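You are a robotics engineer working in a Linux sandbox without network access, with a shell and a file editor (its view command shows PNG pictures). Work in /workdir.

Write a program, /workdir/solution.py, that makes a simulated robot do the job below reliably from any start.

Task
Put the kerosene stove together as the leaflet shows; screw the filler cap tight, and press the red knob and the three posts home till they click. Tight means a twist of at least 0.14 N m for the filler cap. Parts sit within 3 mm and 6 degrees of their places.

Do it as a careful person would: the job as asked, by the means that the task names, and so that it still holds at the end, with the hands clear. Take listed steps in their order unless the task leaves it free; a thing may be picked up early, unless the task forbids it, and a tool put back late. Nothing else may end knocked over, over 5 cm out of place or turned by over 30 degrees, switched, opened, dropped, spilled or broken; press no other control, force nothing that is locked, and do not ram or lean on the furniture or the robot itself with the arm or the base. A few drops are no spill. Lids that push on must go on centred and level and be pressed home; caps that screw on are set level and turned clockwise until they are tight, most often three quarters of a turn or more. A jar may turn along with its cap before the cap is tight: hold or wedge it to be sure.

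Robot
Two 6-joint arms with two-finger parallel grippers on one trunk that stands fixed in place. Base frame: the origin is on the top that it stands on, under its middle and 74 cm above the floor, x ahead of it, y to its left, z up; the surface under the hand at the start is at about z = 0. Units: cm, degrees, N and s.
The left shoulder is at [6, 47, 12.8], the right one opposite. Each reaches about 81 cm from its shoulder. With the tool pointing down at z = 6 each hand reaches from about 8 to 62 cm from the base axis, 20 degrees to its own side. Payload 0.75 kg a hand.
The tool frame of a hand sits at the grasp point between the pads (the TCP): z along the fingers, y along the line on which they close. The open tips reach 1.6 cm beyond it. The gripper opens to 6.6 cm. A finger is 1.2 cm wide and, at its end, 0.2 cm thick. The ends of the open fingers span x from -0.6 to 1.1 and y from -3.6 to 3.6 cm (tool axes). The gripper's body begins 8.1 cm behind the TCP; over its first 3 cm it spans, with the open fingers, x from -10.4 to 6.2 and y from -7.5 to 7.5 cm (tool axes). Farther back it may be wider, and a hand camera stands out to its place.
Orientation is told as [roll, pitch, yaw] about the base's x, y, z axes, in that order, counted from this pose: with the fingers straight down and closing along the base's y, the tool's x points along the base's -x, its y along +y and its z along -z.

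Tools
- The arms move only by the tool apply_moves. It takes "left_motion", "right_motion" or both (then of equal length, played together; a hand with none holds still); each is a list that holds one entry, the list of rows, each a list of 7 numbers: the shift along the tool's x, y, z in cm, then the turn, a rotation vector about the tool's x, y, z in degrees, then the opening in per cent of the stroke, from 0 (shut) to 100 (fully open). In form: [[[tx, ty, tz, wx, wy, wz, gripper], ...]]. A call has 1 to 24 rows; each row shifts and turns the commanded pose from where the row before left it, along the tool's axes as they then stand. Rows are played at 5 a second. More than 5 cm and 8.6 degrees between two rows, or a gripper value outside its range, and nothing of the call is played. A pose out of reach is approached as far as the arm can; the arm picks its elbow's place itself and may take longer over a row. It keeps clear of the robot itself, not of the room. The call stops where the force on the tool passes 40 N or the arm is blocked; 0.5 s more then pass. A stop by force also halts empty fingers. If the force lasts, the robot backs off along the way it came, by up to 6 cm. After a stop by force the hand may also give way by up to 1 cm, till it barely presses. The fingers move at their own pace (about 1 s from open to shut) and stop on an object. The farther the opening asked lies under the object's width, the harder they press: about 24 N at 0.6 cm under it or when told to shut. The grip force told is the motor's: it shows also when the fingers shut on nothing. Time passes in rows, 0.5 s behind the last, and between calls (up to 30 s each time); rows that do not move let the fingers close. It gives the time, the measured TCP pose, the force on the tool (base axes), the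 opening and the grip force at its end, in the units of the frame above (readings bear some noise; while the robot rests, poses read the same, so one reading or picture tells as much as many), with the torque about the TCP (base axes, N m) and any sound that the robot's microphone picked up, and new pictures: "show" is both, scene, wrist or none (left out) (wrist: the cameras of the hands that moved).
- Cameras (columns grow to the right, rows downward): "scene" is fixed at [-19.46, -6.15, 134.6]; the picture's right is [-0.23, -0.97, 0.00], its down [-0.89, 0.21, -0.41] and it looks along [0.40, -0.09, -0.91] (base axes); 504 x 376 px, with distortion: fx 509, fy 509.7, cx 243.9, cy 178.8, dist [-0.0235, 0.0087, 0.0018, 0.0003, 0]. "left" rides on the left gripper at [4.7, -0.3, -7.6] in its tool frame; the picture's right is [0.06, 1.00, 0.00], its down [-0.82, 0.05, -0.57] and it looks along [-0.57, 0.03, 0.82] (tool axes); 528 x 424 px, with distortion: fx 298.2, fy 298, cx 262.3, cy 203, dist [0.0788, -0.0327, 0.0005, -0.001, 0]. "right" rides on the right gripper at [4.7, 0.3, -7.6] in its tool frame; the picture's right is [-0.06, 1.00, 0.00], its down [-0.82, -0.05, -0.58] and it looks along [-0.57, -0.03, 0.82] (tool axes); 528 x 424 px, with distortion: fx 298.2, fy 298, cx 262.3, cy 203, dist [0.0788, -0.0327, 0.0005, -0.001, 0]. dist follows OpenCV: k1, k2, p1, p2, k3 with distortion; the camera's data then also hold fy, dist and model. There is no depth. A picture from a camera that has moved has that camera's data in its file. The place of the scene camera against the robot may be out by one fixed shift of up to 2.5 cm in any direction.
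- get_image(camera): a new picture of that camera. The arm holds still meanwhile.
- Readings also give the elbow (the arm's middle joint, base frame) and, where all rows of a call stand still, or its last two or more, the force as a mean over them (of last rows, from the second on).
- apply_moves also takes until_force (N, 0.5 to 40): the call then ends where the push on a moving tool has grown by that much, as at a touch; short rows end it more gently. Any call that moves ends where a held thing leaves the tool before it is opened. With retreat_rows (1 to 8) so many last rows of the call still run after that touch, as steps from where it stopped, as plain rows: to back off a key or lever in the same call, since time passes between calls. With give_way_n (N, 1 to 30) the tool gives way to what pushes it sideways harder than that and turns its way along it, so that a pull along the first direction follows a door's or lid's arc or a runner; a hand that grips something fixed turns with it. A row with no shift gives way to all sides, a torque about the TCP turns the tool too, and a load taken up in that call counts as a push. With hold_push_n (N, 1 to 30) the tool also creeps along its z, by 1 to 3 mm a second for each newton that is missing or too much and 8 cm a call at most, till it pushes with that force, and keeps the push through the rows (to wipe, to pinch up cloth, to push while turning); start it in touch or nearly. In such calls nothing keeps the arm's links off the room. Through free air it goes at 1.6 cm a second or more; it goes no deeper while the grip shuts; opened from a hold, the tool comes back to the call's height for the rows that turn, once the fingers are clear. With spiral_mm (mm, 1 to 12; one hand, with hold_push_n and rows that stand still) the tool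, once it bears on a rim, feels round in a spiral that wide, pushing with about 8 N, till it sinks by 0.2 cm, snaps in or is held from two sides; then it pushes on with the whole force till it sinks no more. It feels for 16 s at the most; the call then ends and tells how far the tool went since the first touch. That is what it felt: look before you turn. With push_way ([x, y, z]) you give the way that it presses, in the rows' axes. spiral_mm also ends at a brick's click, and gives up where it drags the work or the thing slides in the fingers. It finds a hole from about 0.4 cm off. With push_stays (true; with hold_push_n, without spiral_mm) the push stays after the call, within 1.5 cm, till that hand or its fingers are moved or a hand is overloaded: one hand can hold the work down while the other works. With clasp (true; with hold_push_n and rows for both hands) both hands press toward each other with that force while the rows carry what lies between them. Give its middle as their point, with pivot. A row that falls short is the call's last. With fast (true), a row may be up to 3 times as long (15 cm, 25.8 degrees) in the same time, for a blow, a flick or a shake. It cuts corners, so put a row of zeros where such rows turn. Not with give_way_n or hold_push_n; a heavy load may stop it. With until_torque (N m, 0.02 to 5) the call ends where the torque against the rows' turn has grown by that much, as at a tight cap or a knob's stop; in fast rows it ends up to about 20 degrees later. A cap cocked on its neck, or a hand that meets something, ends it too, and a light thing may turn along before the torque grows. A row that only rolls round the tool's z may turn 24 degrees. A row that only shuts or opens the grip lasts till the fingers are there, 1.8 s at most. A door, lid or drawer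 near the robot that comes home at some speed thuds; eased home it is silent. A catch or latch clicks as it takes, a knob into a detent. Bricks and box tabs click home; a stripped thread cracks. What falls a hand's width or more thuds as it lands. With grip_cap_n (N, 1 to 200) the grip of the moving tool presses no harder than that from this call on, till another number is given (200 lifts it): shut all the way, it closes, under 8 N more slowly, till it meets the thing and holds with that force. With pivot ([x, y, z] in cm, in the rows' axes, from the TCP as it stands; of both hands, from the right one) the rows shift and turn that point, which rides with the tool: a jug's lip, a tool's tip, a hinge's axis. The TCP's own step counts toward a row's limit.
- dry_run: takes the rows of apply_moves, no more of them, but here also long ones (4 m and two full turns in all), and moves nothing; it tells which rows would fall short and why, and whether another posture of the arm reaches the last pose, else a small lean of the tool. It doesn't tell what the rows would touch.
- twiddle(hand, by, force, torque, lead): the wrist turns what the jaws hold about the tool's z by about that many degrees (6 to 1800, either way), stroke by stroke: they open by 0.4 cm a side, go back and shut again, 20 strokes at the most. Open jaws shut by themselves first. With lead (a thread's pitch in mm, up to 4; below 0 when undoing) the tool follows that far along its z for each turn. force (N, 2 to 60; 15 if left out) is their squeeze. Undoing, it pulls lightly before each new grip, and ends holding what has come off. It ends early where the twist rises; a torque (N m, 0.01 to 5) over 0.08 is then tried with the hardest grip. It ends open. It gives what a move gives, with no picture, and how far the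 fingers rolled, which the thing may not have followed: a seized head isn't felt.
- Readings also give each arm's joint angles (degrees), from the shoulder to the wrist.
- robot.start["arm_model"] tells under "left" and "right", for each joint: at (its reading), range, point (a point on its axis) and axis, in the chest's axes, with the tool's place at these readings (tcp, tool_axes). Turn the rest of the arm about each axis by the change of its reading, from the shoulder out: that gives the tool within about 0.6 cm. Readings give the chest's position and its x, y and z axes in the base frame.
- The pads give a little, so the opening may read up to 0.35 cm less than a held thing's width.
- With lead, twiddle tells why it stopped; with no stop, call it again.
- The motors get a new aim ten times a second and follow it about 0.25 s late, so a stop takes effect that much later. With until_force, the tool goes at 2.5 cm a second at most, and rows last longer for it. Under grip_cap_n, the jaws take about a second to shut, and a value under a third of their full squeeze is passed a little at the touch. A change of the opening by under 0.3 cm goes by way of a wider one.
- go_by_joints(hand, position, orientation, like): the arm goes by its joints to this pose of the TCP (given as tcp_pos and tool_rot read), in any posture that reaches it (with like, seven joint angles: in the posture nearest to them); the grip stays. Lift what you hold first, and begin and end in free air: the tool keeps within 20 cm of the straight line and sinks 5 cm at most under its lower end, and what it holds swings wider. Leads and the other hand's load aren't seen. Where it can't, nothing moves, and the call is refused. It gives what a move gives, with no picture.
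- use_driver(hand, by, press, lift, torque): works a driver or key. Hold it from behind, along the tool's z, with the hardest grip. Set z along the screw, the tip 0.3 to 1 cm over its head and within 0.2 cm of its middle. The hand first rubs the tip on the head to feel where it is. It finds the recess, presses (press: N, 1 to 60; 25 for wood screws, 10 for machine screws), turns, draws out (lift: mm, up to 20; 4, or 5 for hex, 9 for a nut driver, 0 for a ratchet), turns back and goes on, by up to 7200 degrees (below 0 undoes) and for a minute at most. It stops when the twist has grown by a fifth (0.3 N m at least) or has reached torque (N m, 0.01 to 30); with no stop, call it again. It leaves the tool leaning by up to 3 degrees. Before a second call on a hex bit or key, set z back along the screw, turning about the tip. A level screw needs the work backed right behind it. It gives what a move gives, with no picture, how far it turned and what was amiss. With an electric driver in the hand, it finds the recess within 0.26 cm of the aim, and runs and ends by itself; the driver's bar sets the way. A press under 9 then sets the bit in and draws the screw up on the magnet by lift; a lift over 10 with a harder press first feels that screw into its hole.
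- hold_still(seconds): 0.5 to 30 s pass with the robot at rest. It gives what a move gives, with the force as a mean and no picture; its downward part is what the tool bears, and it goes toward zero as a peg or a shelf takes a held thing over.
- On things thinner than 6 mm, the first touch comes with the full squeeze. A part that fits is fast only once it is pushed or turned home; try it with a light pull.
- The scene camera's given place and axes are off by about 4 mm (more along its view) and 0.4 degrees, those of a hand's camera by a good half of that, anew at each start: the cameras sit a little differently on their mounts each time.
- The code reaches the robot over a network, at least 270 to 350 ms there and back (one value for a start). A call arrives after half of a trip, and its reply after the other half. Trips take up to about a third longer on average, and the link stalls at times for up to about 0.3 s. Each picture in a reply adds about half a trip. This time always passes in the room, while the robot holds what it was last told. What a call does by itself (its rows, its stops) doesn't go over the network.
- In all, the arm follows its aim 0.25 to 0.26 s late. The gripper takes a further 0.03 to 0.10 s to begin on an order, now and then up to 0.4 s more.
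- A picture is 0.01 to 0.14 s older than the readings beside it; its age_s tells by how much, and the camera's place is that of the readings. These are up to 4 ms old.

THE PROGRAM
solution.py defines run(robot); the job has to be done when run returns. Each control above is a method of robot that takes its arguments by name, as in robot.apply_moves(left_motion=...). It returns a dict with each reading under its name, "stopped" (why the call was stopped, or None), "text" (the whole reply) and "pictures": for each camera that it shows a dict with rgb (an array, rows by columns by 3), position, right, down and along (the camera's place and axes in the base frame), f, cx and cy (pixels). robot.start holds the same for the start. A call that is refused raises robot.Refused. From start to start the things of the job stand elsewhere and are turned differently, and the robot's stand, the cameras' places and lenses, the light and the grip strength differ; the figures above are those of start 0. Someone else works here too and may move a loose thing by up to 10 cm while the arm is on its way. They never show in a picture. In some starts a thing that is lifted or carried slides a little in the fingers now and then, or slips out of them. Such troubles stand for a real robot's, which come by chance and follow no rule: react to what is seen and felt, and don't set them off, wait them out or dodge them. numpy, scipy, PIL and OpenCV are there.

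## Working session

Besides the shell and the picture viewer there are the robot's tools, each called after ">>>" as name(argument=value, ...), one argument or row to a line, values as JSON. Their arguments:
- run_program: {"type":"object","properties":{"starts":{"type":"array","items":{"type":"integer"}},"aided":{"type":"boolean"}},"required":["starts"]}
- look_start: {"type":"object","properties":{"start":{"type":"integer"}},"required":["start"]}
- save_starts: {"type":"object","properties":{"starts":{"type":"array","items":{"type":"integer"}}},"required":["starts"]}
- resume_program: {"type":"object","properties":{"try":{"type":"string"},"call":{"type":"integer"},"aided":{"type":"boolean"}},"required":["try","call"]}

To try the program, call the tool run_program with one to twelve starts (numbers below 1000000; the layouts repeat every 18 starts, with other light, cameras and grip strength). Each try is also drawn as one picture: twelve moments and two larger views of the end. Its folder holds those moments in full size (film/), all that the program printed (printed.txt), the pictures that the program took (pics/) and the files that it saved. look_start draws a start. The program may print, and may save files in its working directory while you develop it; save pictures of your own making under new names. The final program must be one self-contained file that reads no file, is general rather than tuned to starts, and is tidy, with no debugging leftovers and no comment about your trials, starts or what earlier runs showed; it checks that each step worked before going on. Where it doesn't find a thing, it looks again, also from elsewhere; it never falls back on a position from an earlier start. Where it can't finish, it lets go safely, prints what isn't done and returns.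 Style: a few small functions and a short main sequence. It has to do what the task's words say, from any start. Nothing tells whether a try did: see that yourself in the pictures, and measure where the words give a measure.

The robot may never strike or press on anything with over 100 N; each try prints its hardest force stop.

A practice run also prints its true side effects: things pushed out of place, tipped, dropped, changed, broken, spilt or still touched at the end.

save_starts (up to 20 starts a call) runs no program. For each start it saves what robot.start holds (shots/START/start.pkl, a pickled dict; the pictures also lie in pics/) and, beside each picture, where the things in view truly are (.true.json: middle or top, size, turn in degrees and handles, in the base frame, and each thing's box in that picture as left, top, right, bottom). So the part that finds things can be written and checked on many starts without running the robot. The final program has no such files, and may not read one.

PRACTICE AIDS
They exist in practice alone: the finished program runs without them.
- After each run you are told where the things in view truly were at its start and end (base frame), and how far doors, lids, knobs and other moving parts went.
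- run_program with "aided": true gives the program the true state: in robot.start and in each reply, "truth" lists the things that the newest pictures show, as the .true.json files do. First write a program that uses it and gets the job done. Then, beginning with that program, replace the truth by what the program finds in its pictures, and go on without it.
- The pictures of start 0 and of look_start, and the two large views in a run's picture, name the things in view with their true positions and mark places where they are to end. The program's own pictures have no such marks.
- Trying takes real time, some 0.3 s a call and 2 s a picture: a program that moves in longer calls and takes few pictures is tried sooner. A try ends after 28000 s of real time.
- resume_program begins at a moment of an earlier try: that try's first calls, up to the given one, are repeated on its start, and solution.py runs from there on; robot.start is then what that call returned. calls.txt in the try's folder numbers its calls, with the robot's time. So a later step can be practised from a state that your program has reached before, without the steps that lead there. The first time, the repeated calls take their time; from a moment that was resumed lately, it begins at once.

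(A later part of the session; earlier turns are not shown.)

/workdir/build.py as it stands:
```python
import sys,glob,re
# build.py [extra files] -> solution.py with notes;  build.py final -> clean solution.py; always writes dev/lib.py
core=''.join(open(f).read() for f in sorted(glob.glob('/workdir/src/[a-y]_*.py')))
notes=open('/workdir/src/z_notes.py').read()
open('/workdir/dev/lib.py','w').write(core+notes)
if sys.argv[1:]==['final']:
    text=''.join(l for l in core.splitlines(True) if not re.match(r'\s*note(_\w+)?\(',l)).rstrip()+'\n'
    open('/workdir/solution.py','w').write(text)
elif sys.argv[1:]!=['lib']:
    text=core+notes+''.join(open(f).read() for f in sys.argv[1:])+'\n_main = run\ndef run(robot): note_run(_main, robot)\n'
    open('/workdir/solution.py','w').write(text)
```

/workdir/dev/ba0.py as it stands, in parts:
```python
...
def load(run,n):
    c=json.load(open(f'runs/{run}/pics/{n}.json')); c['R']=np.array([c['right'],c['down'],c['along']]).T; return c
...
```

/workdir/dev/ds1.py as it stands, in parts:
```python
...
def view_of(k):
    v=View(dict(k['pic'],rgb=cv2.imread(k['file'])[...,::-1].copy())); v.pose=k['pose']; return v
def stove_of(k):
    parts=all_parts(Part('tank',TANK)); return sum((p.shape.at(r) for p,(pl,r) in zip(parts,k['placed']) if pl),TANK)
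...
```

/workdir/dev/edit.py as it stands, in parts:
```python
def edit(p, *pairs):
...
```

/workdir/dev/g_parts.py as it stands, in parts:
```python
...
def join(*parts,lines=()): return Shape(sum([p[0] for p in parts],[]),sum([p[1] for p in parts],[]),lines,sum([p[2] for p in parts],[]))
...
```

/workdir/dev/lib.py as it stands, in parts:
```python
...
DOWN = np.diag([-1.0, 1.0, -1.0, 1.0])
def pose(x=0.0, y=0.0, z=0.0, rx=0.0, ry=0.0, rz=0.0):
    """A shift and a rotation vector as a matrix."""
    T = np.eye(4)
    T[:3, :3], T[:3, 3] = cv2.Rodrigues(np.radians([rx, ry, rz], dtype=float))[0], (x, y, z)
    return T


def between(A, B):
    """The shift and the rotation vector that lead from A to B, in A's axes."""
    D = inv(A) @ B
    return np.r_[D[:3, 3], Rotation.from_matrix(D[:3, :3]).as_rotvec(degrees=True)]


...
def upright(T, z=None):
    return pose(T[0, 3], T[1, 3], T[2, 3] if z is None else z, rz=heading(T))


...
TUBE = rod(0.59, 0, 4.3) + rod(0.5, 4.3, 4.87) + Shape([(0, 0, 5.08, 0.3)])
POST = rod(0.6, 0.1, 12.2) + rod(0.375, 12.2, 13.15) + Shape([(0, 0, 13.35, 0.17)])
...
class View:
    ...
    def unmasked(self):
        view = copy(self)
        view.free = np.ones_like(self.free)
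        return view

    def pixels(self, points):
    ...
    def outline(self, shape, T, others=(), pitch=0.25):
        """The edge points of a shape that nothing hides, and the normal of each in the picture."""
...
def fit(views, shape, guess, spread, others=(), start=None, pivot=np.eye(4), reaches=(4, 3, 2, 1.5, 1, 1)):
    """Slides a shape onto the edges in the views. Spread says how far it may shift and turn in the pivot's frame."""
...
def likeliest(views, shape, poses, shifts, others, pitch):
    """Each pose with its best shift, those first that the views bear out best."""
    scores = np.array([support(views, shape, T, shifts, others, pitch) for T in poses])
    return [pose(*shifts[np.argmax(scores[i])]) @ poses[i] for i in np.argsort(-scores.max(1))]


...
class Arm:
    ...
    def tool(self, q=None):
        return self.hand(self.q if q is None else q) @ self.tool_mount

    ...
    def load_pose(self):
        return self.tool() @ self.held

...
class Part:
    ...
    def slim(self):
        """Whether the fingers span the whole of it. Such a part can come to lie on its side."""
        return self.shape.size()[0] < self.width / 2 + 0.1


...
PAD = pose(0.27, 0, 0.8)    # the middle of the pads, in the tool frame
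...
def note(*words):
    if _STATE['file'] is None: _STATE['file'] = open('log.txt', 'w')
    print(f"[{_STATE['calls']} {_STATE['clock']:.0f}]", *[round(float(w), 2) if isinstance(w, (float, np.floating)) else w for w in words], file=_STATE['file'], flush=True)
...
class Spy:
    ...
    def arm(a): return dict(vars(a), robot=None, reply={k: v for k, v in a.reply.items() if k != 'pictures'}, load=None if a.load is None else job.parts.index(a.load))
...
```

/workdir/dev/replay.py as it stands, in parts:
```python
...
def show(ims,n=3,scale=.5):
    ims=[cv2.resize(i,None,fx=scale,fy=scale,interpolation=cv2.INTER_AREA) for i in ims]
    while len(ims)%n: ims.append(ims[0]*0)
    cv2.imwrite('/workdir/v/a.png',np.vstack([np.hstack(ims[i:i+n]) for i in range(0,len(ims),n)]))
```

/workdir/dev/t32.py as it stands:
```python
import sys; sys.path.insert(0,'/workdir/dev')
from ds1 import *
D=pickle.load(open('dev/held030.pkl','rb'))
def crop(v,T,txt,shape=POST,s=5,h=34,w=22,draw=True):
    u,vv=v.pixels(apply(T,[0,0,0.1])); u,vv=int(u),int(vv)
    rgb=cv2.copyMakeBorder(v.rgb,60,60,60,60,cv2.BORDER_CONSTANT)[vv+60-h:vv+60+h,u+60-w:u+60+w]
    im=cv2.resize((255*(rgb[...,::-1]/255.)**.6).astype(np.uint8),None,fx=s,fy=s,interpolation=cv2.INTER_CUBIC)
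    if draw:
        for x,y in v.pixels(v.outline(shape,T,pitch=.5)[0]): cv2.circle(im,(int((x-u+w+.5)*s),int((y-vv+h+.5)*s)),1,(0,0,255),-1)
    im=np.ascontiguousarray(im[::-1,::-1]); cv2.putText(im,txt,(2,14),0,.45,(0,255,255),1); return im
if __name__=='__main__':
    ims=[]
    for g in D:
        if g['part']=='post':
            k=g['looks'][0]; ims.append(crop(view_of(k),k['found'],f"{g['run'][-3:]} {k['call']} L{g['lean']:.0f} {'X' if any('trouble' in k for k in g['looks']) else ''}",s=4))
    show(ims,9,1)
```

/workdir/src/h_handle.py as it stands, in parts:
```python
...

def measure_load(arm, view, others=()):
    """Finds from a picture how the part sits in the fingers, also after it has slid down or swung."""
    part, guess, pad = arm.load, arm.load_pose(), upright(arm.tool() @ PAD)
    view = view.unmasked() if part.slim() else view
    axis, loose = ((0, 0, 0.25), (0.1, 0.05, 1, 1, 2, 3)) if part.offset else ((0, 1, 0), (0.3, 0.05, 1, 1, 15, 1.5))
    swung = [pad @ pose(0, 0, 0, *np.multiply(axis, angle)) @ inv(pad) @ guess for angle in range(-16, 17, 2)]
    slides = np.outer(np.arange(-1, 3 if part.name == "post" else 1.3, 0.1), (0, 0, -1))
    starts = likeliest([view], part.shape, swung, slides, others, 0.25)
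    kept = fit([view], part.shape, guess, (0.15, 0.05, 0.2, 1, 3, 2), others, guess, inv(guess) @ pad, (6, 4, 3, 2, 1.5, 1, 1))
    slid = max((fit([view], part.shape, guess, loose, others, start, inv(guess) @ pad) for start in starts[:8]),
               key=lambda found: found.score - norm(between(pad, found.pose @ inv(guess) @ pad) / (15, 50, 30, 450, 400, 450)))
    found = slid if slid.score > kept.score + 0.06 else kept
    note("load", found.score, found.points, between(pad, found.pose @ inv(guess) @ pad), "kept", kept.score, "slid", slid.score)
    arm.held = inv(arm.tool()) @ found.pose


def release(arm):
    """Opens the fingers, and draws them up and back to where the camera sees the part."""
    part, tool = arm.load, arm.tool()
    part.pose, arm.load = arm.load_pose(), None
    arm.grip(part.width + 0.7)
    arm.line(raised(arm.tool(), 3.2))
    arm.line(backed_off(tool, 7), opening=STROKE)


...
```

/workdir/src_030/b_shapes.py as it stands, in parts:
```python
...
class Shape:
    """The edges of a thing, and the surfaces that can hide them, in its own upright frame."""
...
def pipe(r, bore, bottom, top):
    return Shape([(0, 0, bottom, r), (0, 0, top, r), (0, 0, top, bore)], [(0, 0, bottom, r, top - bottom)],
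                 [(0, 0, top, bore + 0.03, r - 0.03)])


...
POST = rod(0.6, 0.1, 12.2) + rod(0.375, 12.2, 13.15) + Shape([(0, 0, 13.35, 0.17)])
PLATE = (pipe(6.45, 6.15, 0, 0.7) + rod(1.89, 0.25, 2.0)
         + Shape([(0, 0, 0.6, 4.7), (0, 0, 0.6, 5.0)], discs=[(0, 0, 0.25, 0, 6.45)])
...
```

View /workdir/v/a.png

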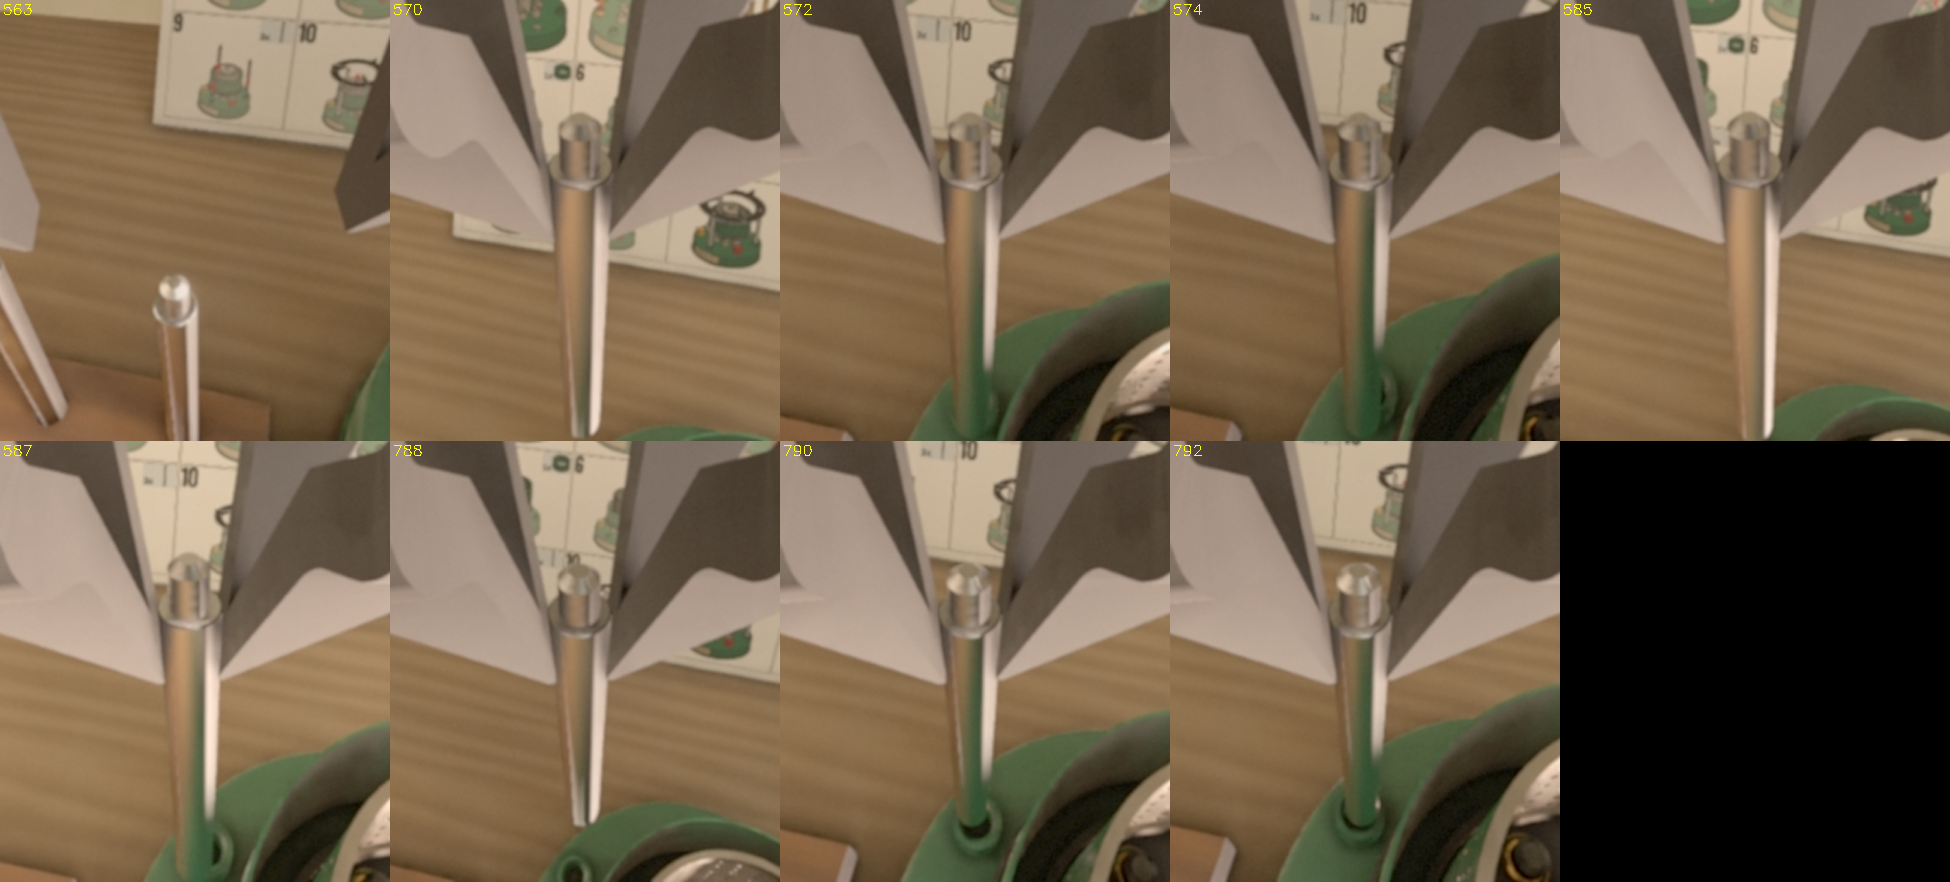

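```bash
cd /workdir && cat > dev/t35.py <<'EOF'
import sys; sys.path.insert(0,'/workdir/dev')
from t32 import *
def crop2(v,centre,items,txt,s=5,h=24,w=22):
    u,vv=v.pixels(centre); u,vv=int(u),int(vv)
    rgb=cv2.copyMakeBorder(v.rgb,60,60,60,60,cv2.BORDER_CONSTANT)[vv+60-h:vv+60+h,u+60-w:u+60+w]
    im=cv2.resize((255*(rgb[...,::-1]/255.)**.55).astype(np.uint8),None,fx=s,fy=s,interpolation=cv2.INTER_CUBIC)
    for i,(shape,T) in enumerate(items):
        for x,y in v.pixels(v.outline(shape,T,items[:i],pitch=.25)[0]): cv2.circle(im,(int((x-u+w+.5)*s),int((y-vv+h+.5)*s)),1,[(0,0,255),(255,0,255),(255,255,0)][i],-1)
    im=np.ascontiguousarray(im[::-1,::-1]); cv2.putText(im,txt,(2,14),0,.45,(0,255,255),1); return im
if __name__=='__main__':
    ims=[]
    for g in D:
        if g['part']=='post' and g['run'][-3:]!='104':
          for k in g['looks']:
            if 'lower' in k:
                r=k['lower'][0][0]
                ims.append(crop2(view_of(k),k['found'][:3,3],[(POST,k['found']),(stove_of(k),k['stove'])],f"{g['run'][-3:]} {k['call']} {r[0]:.2f} {r[1]:.2f} {'XX' if 'trouble' in k else ''}"))
    show(ims,8,1)
EOF
python3 dev/t35.py
```

```text
(no output)
```

View /workdir/v/a.png

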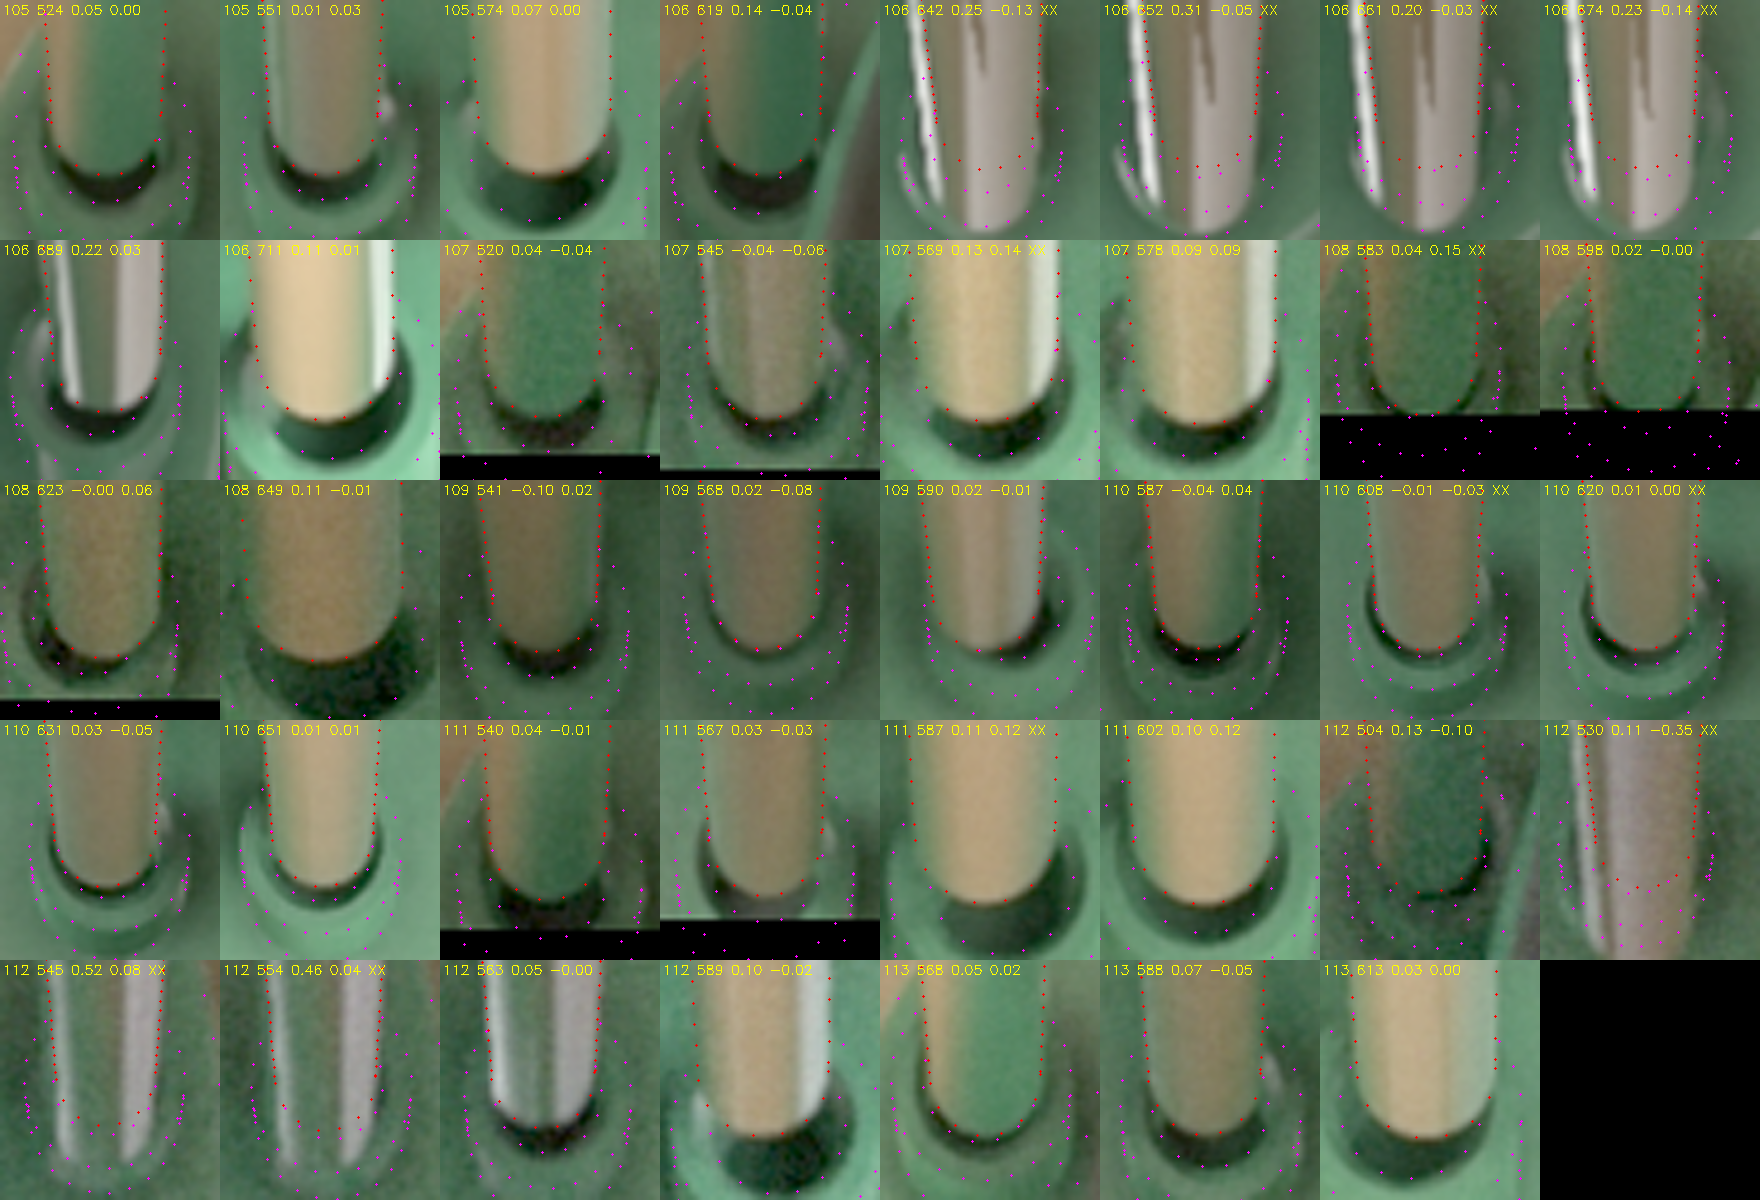

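```bash
cd /workdir && cat > dev/t36.py <<'EOF'
import sys; sys.path.insert(0,'/workdir/dev')
from t35 import *
ims=[]; n=0
for g in D:
    if g['part']=='tube':
      for k in g['looks']:
        if 'lower' in k:
            n+=1
            if 'trouble' in k:
                r=k['lower'][-1][0]; print(g['run'],k['call'],g['lean'],[(np.round(a[:3],2).tolist(),f[2]) for a,f in k['lower']],k['trouble'])
                ims.append(crop2(view_of(k),k['found'][:3,3],[(TUBE,k['found']),(stove_of(k),k['stove'])],f"{g['run'][-3:]} {k['call']} {r[0]:.2f} {r[1]:.2f} {r[2]:.2f}",s=4,h=36,w=32))
print(n,len(ims)); show(ims,7,1)
EOF
python3 dev/t36.py
```

```text
030_start104 179 8.0 [([0.17, 0.01, 1.55], 10.2)] the tube has caught on a rim
030_start108 183 8.0 [([0.22, 0.07, 1.64], 9.2)] the tube has caught on a rim
030_start109 283 24.0 [([0.12, -0.11, 1.48], 6.7)] the tube has caught on a rim
030_start110 276 24.0 [([0.13, -0.05, 1.47], 5.3)] the tube has caught on a rim
030_start110 291 24.0 [([0.11, -0.04, 1.5], 7.4)] the tube has caught on a rim
030_start110 335 16.0 [([0.08, -0.02, 1.48], 6.1)] the tube has caught on a rim
030_start110 349 16.0 [([0.09, -0.03, 1.52], 7.4)] the tube has caught on a rim
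030_start111 204 8.0 [([-0.1, 0.12, 1.68], 5.2)] the tube has caught on a rim
030_start111 294 24.0 [([0.06, -0.07, 1.52], 7.5)] the tube has caught on a rim
030_start113 299 32.0 [([0.06, -0.04, 1.5], 4.9)] the tube has caught on a rim
030_start113 308 32.0 [([0.08, -0.02, 1.53], 7.7)] the tube has caught on a rim
030_start114 208 8.0 [([0.03, 0.05, 1.58], 8.8)] the tube has caught on a rim
030_start114 268 8.0 [([0.17, -0.05, 1.61], 11.7)] the tube has caught on a rim
030_start115 221 8.0 [([0.0, 0.0, 1.53], 5.0)] the tube has caught on a rim
030_start115 230 8.0 [([0.05, 0.05, 1.52], 9.2)] the tube has caught on a rim
030_start115 245 8.0 [([-0.01, -0.0, 1.57], 8.4)] the tube has caught on a rim
88 16
```

View /workdir/v/a.png

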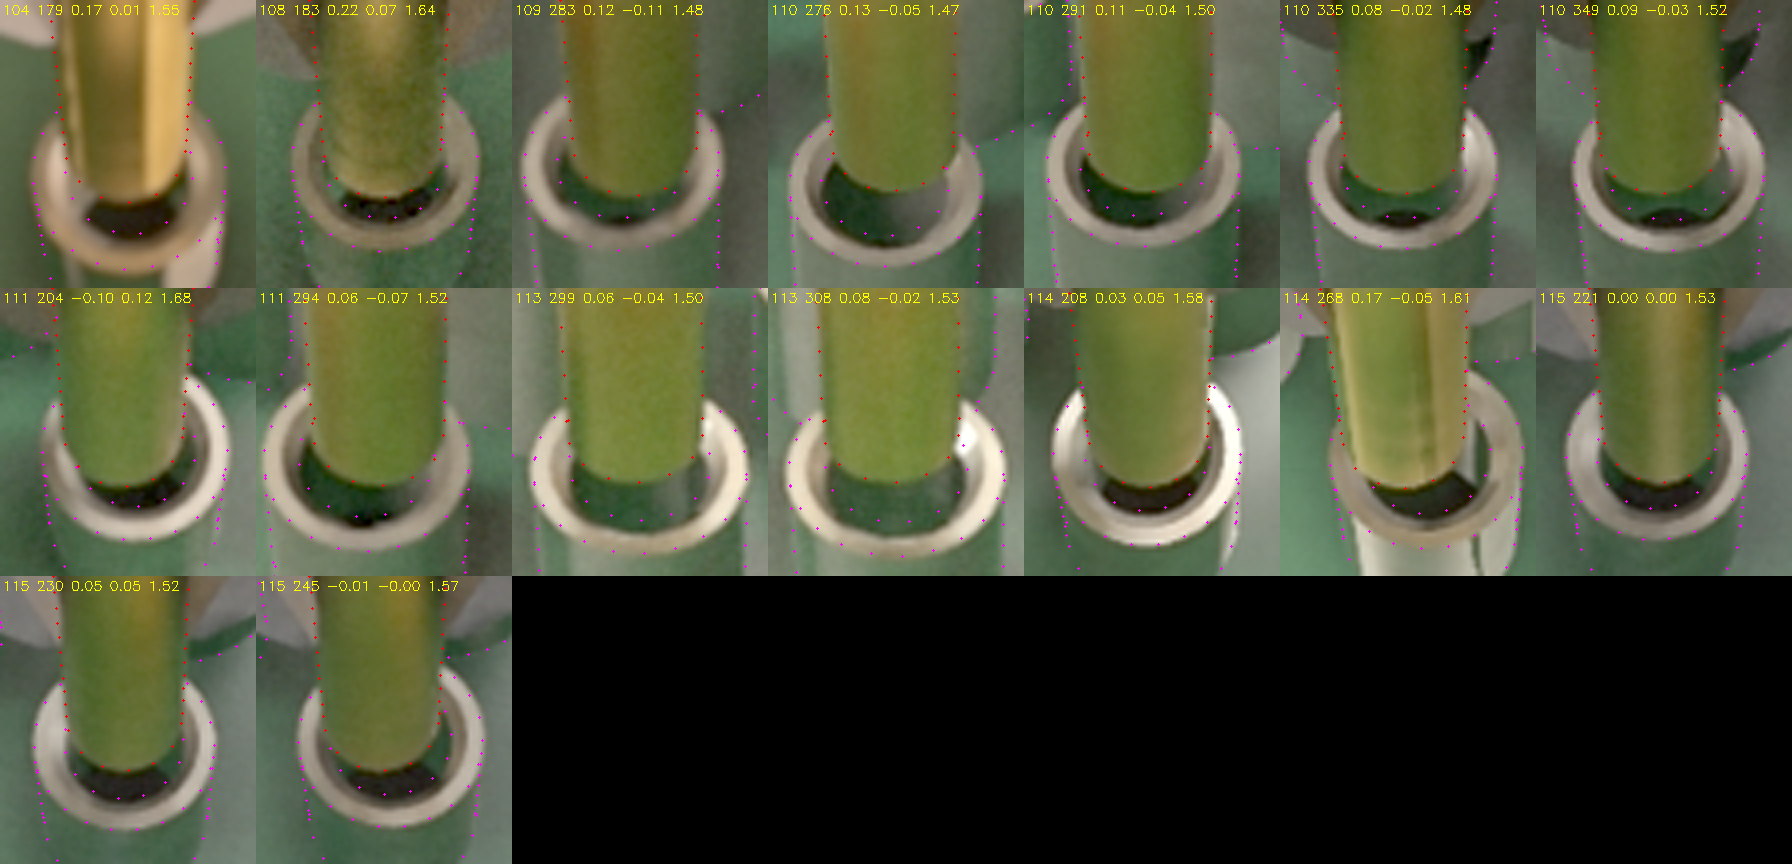

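```bash
cd /workdir && python3 - <<'EOF'
import sys; sys.path.insert(0,'dev')
from edit import edit
edit('b_shapes.py',("PLATE = (pipe(6.45","HELD_POST = POST + Shape(5 * POST.rings[:1])    # the foot counts for more: nothing else shows how the post has swung\nPLATE = (pipe(6.45"))
edit('h_handle.py',(("def measure_load","def release"),'''def measure_load(arm, view, others=()):
    """Finds from a picture how the part sits in the fingers, also after it has slid down or swung."""
    part, guess, pad = arm.load, arm.load_pose(), upright(arm.tool() @ PAD)
    view = view.unmasked() if part.slim() else view
    shape, slide = (HELD_POST, 3) if part.name == "post" else (part.shape, 1.3)
    axis, loose = ((0, 0, 0.25), (0.1, 0.05, 1, 1, 2, 3)) if part.offset else ((0, 1, 0), (0.3, 0.05, 1, 1, 15, 1.5))
    swung = [pad @ pose(0, 0, 0, *np.multiply(axis, angle)) @ inv(pad) @ guess for angle in range(-16, 17, 2)]
    starts = likeliest([view], shape, swung, np.outer(np.arange(-1, slide, 0.1), (0, 0, -1)), others, 0.25)
    kept = fit([view], shape, guess, (0.15, 0.05, 0.2, 1, 3, 2), others, guess, inv(guess) @ pad, (6, 4, 3, 2, 1.5, 1, 1))
    slid = max((fit([view], shape, guess, loose, others, start, inv(guess) @ pad) for start in starts[:8]),
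               key=lambda found: found.score - norm(between(pad, found.pose @ inv(guess) @ pad) / (15, 50, 30, 450, 400, 450)))
    found = slid if slid.score > kept.score + 0.06 else kept
    note("load", found.score, found.points, between(pad, found.pose @ inv(guess) @ pad), "kept", kept.score, "slid", slid.score)
    arm.held = inv(arm.tool()) @ found.pose


'''))
EOF
for f in $(grep -l "has left the fingers" runs/01[3-7]*/log.txt runs/030*/log.txt); do echo == $f; grep -B7 "has left the fingers" $f | grep -E "grasp|closed|>>|TROUBLE|play" | cut -c1-230 | tail -5; done
```

```text
== runs/015_start57/log.txt
[577 1138]    play 3 miss [-0.07 -0.1   0.18  0.09 -0.34 -0.23] cm [ 0.07 -0.01  0.01] w 3.4 F [0.6, 0.2, 1.4]
[578 1140] closed 1.47 31.9 off [ 0.02 -0.04  0.04  0.16 -0.13 -0.11]
[579 1143]    play 5 miss [-0.04  0.45  0.67 -0.07 -0.31 -0.28] cm [-0.17 -0.2  -0.77] w 1.47 F [-0.6, -0.3, -3.0]
[581 1146]   >> apply_moves stopped in row 7 (right hand): the held thing left the tool; the commanded pose is now the measured one
[581 1146] TROUBLE the spreader has left the fingers
== runs/016_start91/log.txt
[555 1126]    play 2 miss [-0.04  0.2   0.21  0.18  0.04  0.1 ] cm [-0.07 -0.06 -0.28] w 3.0 F [-2.5, -0.7, 1.3]
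[556 1128]    play 3 miss [-0.06  0.49 -0.39 -0.17  0.18  0.1 ] cm [ 0.15  0.05 -0.2 ] w 3.0 F [0.4, 0.4, 1.4]
[557 1131] closed 1.08 21.0 off [ 0.02 -0.08  0.4   0.11  0.3   0.09]
[558 1133] TROUBLE the post has left the fingers
== runs/017_start100/log.txt
[378 718]    play 17 miss [ 0.52  0.31 -0.33 -0.15 -0.25  0.19] cm [0.27 0.15 0.08] w 6.56 F [0.1, 0.3, 1.9]
[380 722]    play 2 miss [ 0.04  0.04 -0.18  0.    0.11  0.08] cm [0.06 0.01 0.07] w 2.0 F [-0.3, 1.1, 0.5]
[381 724]    play 4 miss [ 0.08  0.19 -0.43 -0.09  0.14  0.11] cm [ 0.21 -0.01  0.13] w 2.0 F [0.1, 0.4, 0.9]
[382 726] closed 0.2 32.6 off [-0.22  0.1  -0.04  0.02 -0.34  0.08]
[383 728] TROUBLE the shield has left the fingers
== runs/017_start101/log.txt
[85 140]    play 3 miss [-0.3  -0.27  0.07 -0.05 -0.23  0.05] cm [ 0.1  -0.07  0.04] w 4.4 F [1.6, -0.2, 1.9]
[86 142] closed 2.52 22.6 off [-0.04  0.1  -0.01 -0.09  0.22  0.35]
[87 144]    play 4 miss [-0.1  -0.4  -0.05  0.03  0.08  0.61] cm [ 0.05 -0.    0.14] w 2.52 F [0.4, -1.2, -3.1]
[89 147]   >> apply_moves stopped in row 9 (right hand): the held thing left the tool; the commanded pose is now the measured one
[89 147] TROUBLE the knob has left the fingers
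== runs/030_start106/log.txt
[486 1013]    play 15 miss [ 0.08 -0.22 -0.01  0.06 -0.07 -0.34] cm [-0.04 -0.07  0.18] w 6.61 F [-1.4, 1.0, -0.5]
[488 1018]    play 2 miss [ 0.14  0.05  0.06 -0.39  0.07  0.51] cm [-0.04  0.03 -0.08] w 6.61 F [0.7, 0.5, 2.1]
[489 1020]    play 3 miss [ 0.11 -0.02  0.22  0.45 -0.1  -0.48] cm [-0.2  -0.06 -0.11] w 6.61 F [0.5, 0.1, 1.7]
[490 1022] closed 4.65 27.8 off [ 0.17 -0.11  0.14  0.25  0.32 -0.02]
[491 1024] TROUBLE the narrow sleeve has left the fingers
== runs/030_start113/log.txt
[629 1269]    play 4 miss [ 0.11 -0.05  0.09 -0.25 -0.18  0.37] cm [ 0.01  0.01 -0.  ] w 6.6 F [-0.3, -0.3, 1.2]
[630 1271] closed 5.27 33.3 off [-0.02 -0.02  0.02  0.15 -0.21  0.17]
[631 1273]    play 5 miss [-0.04  0.44  0.35 -0.2   0.07  0.34] cm [-0.3  -0.08 -0.42] w 5.27 F [-0.1, -0.8, -6.9]
[633 1276]   >> apply_moves stopped in row 8 (right hand): the held thing left the tool; the commanded pose is now the measured one
[633 1276] TROUBLE the ring has left the fingers
== runs/030_start114/log.txt
[422 829]    play 4 miss [ 0.18  0.05 -0.05 -0.23  0.23  0.38] cm [-0.02  0.07 -0.02] w 2.07 F [-0.1, -0.1, 2.8]
[423 831] closed 0.13 26.8 off [0.05 0.06 0.11 0.1  0.16 0.07]
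[424 833]    play 5 miss [ 0.12  0.26  0.38 -0.14 -0.17  0.1 ] cm [-0.13  0.1  -0.35] w 0.13 F [-0.6, 0.1, -3.4]
[426 837]   >> apply_moves heard: thud | stopped in row 16 (right hand): the held thing left the tool; the commanded pose is now the measured one
[426 837] TROUBLE the wide sleeve has left the fingers
== runs/030_start115/log.txt
[488 995]    play 3 miss [ 0.04  0.11 -0.12  0.07  0.28  0.23] cm [-0.06 -0.01 -0.05] w 6.61 F [1.0, -0.1, 0.7]
[489 997] closed 4.68 23.4 off [ 0.11 -0.02  0.11  0.07  0.36 -0.25]
[490 999]    play 4 miss [ 0.08  0.43  0.04  0.08  0.23 -0.11] cm [-0.14  0.01 -0.39] w 4.68 F [0.9, -0.4, -2.6]
[492 1002]   >> apply_moves stopped in row 7 (left hand): the held thing left the tool; the commanded pose is now the measured one
[492 1002] TROUBLE the narrow sleeve has left the fingers
```

```bash
cd /workdir && python3 build.py lib && cat > dev/t37.py <<'EOF'
import sys,re; sys.path.insert(0,'/workdir/dev')
from replay import *
for name,c,side in [('015_start57',581,'right'),('017_start101',89,'right'),('030_start113',633,'right'),('030_start114',426,'right'),('030_start115',492,'left')]:
    log=pickle.load(open(f'runs/{name}/log.pkl','rb')); E={e['call']:e for e in log if 'r' in e}
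    def T(r):
        t=pose(*r[side+'_tcp_pos'])@DOWN; t[:3,:3]=Rotation.from_euler('xyz',r[side+'_tool_rot'],degrees=True).as_matrix()@DOWN[:3,:3]; return t
    g=T(E[c-3]['r']); up=g[2,:3]; cur=T(E[c-2]['r']); rows=E[c]['kw'][side+'_motion'][0]
    print(name,'grasp',g[:3,3],E[c]['r']['stopped'][:20],len(rows))
    out=[]
    for r in rows:
        cur=cur@pose(*r[:6]); out.append(f"{cur[0,3]:.0f},{cur[1,3]:.0f},h{cur[2,3]-g[2,3]:.0f},t{np.degrees(np.arccos(np.clip((cur[:3,:3]@up)[2],-1,1))):.0f}")
    print('  ',' '.join(out)); e=T(E[c]['r']); print('   stopped at',e[:3,3],'h',e[2,3]-g[2,3])
EOF
python3 dev/t37.py
```

```text
015_start57 grasp [ 48.47 -14.28   2.91] stopped in row 7 (ri 18
   48,-14,h6,t2 48,-14,h9,t5 47,-14,h12,t7 47,-15,h15,t9 45,-15,h16,t9 44,-15,h17,t9 43,-15,h19,t9 41,-16,h20,t8 40,-16,h21,t8 38,-17,h22,t8 37,-17,h23,t8 36,-18,h24,t8 34,-19,h25,t8 33,-19,h25,t8 32,-19,h23,t4 33,-19,h20,t0 33,-18,h18,t4 33,-18,h18,t4
   stopped at [ 45.44 -14.86  19.84] h 16.93
017_start101 grasp [ 22.7  -42.94   2.28] stopped in row 9 (ri 23
   23,-42,h6,t5 24,-42,h6,t8 25,-41,h7,t9 26,-40,h7,t10 27,-39,h7,t11 27,-39,h7,t12 28,-38,h8,t13 29,-37,h8,t14 30,-36,h9,t15 30,-35,h9,t15 31,-35,h9,t15 32,-34,h10,t15 32,-33,h10,t15 33,-32,h11,t15 34,-31,h11,t14 34,-30,h11,t14 35,-29,h12,t13 35,-28,h12,t12 36,-28,h13,t12 36,-27,h13,t11 37,-26,h12,t9 37,-26,h10,t8 37,-26,h10,t8
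   stopped at [ 28.01 -37.89  10.09] h 7.8100000000000005
030_start113 grasp [ 38.93 -46.9    2.35] stopped in row 8 (ri 24
   39,-47,h5,t2 39,-47,h8,t7 39,-47,h11,t11 39,-46,h14,t15 39,-45,h17,t19 39,-44,h19,t22 40,-43,h20,t21 40,-42,h21,t21 40,-40,h22,t21 40,-39,h23,t21 40,-37,h24,t21 40,-36,h26,t22 39,-34,h27,t22 39,-33,h28,t22 38,-31,h29,t23 38,-30,h30,t23 37,-29,h32,t23 36,-28,h33,t24 35,-26,h34,t25 35,-25,h35,t25 34,-24,h36,t25 34,-23,h34,t22 35,-21,h32,t19 36,-20,h30,t16
   stopped at [ 39.37 -44.38  21.5 ] h 19.15
030_start114 grasp [ 37.96 -62.8    7.34] stopped in row 16 (r 23
   38,-63,h6,t3 38,-62,h8,t7 38,-60,h11,t10 39,-58,h12,t11 40,-56,h13,t11 40,-54,h13,t11 40,-51,h14,t11 40,-49,h15,t11 40,-47,h16,t12 40,-44,h16,t12 39,-42,h17,t12 39,-40,h18,t12 38,-38,h19,t12 37,-36,h19,t12 36,-34,h20,t13 35,-32,h21,t13 34,-31,h22,t13 32,-29,h22,t13 31,-27,h22,t12 30,-26,h21,t9 30,-24,h19,t6 31,-24,h16,t2 31,-24,h16,t2
   stopped at [ 36.98 -35.85  26.77] h 19.43
030_start115 grasp [40.75 16.74  7.16] stopped in row 7 (le 12
   41,15,h3,t2 41,14,h3,t2 41,12,h3,t2 41,10,h3,t2 40,9,h3,t2 40,7,h3,t1 40,6,h3,t1 40,4,h3,t1 39,3,h3,t1 39,1,h3,t1 38,-0,h2,t0 38,-0,h2,t0
   stopped at [40.91  8.9  10.62] h 3.459999999999999
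```

```bash
cd /workdir && ls runs/030_start114 shots | head -60; grep -h "TROUBLE" runs/01[2-7]*/log.txt runs/030*/log.txt | sed 's/.*TROUBLE//' | sort | uniq -c | sort -rn; python3 - <<'EOF'
import json,glob
from collections import defaultdict
d=defaultdict(list)
for f in glob.glob('shots/*/pics/*.true.json'):
    j=json.load(open(f)); j=j if isinstance(j,list) else j.get('things',j)
    for t in j: d[t['name']].append(t.get('centre') or t.get('middle') or t.get('top'))
import numpy as np
for k,v in d.items():
    v=np.array([x for x in v if x is not None]); print(k,len(v),v.min(0).round(),v.max(0).round())
EOF
```

```text
runs/030_start114:
calls.txt
cp
film
film.png
log.pkl
log.txt
ov
pics
printed.txt
solution.py

shots:
0
1
10
11
12
13
14
15
16
17
2
3
4
5
6
7
8
9
     75  the tube has caught on a rim
     72  the post has caught on a rim
     30  the knob is out of reach
     18  the arm was stopped
     16  the knob is not where it was
     14  the wide sleeve is not where it was
     12  the narrow sleeve lies where the fingers cannot take it
     10  the ring has caught on a rim
     10  the post has not clicked
     10  the narrow sleeve is not where it was
     10  a pose is beyond a joint's range
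      9  the post was not found
      9  the plate has not gone home
      7  a pose is out of reach
      6  the knob has caught on a rim
      5  the stove is not where it was
      4  the wide sleeve has not gone home
      4  the tube is not where it was
      4  the rack has moved or was not seen clearly
      4  the narrow sleeve has moved or was not seen clearly
      4  the knob was not found
      4  the cap is not between the fingers
      3  the wide sleeve has left the fingers
      3  the shield is not where it was
      2  the tube does not sit in its place
      2  the spreader is not where it was
      2  the shield has left the fingers
      2  the narrow sleeve has left the fingers
      1  the tube was not found
      1  the tube has not gone home
      1  the spreader has left the fingers
      1  the ring is not where it was
      1  the ring has not gone home
      1  the ring has left the fingers
      1  the post is not where it was
      1  the post has left the fingers
      1  the knob has not clicked
      1  the knob has left the fingers
      1  the fingers missed the wide sleeve
      1  the fingers missed the tube
      1  the fingers missed the ring
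      1  the fingers missed the narrow sleeve
      1  the cap has not gone home
stove tank 54 [ 32. -28.   4.] [ 34. -18.   4.]
wick tube 273 [ 10. -14.   3.] [29. 17.  3.]
burner plate 54 [ 40. -10.   1.] [48.  1.  1.]
narrow sleeve 54 [35.  3.  4.] [50. 17.  4.]
wide sleeve 54 [ 37. -68.   4.] [ 56. -49.   4.]
heat shield 54 [ 20. -64.   3.] [ 28. -54.   3.]
flame spreader 54 [ 47. -34.   1.] [ 52. -14.   1.]
pot ring 54 [ 37. -50.   1.] [ 45. -39.   1.]
steel post 162 [ 18. -12.   7.] [34. 14.  7.]
filler cap 12 [ 15. -46.   1.] [ 22. -24.   1.]
wick knob 12 [ 20. -52.   1.] [ 24. -31.   1.]
cinnamon cup 9 [41. 38.  2.] [41. 48.  2.]
round spice box 3 [34. 54.  2.] [34. 54.  2.]
coriander cup 6 [32. 37.  2.] [32. 47.  2.]
chilli cup 3 [24. 38.  2.] [24. 38.  2.]
cardamom cup 3 [33. 39.  2.] [33. 39.  2.]
cup lid 3 [41. 39.  1.] [41. 39.  1.]
```

```bash
cd /workdir && grep -H "not where it was" runs/01[2-7]*/log.txt runs/030*/log.txt | sed 's/runs.//; s/.log.txt//; s/TROUBLE the//; s/is not where it was//' | awk '{k=$1" "$3" "$4; sub(/:.*/,"",$1); a[$1" "$3" "$4]++} END{for(k in a) print k,a[k]}' | sort | paste -sd';' ; cat runs/030_start114/printed.txt | head -20; head -5 runs/030_start114/calls.txt
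```

```text
012_start37 stove  2;012_start38 tube  4;012_start40 stove  1;013_start47 narrow sleeve 7;013_start49 knob  1;014_start50 shield  1;014_start55 ring  1;015_start57 knob  1;015_start63 shield  1;016_start89 narrow sleeve 1;017_start101 knob  13;017_start103 narrow sleeve 1;017_start93 spreader  1;017_start94 shield  1;017_start96 knob  1;017_start99 spreader  1;030_start104 post  1;030_start104 stove  2;030_start108 wide sleeve 1;030_start114 wide sleeve 13;030_start115 narrow sleeve 1
Stopped: the wide sleeve is not where it was. Not fitted: wide sleeve, narrow sleeve, spreader, post, post, post, ring.
1 1.1 s go_by_joints
2 1.5 s dry_run
3 2.9 s apply_moves
4 3.9 s go_by_joints
5 4.2 s dry_run
```

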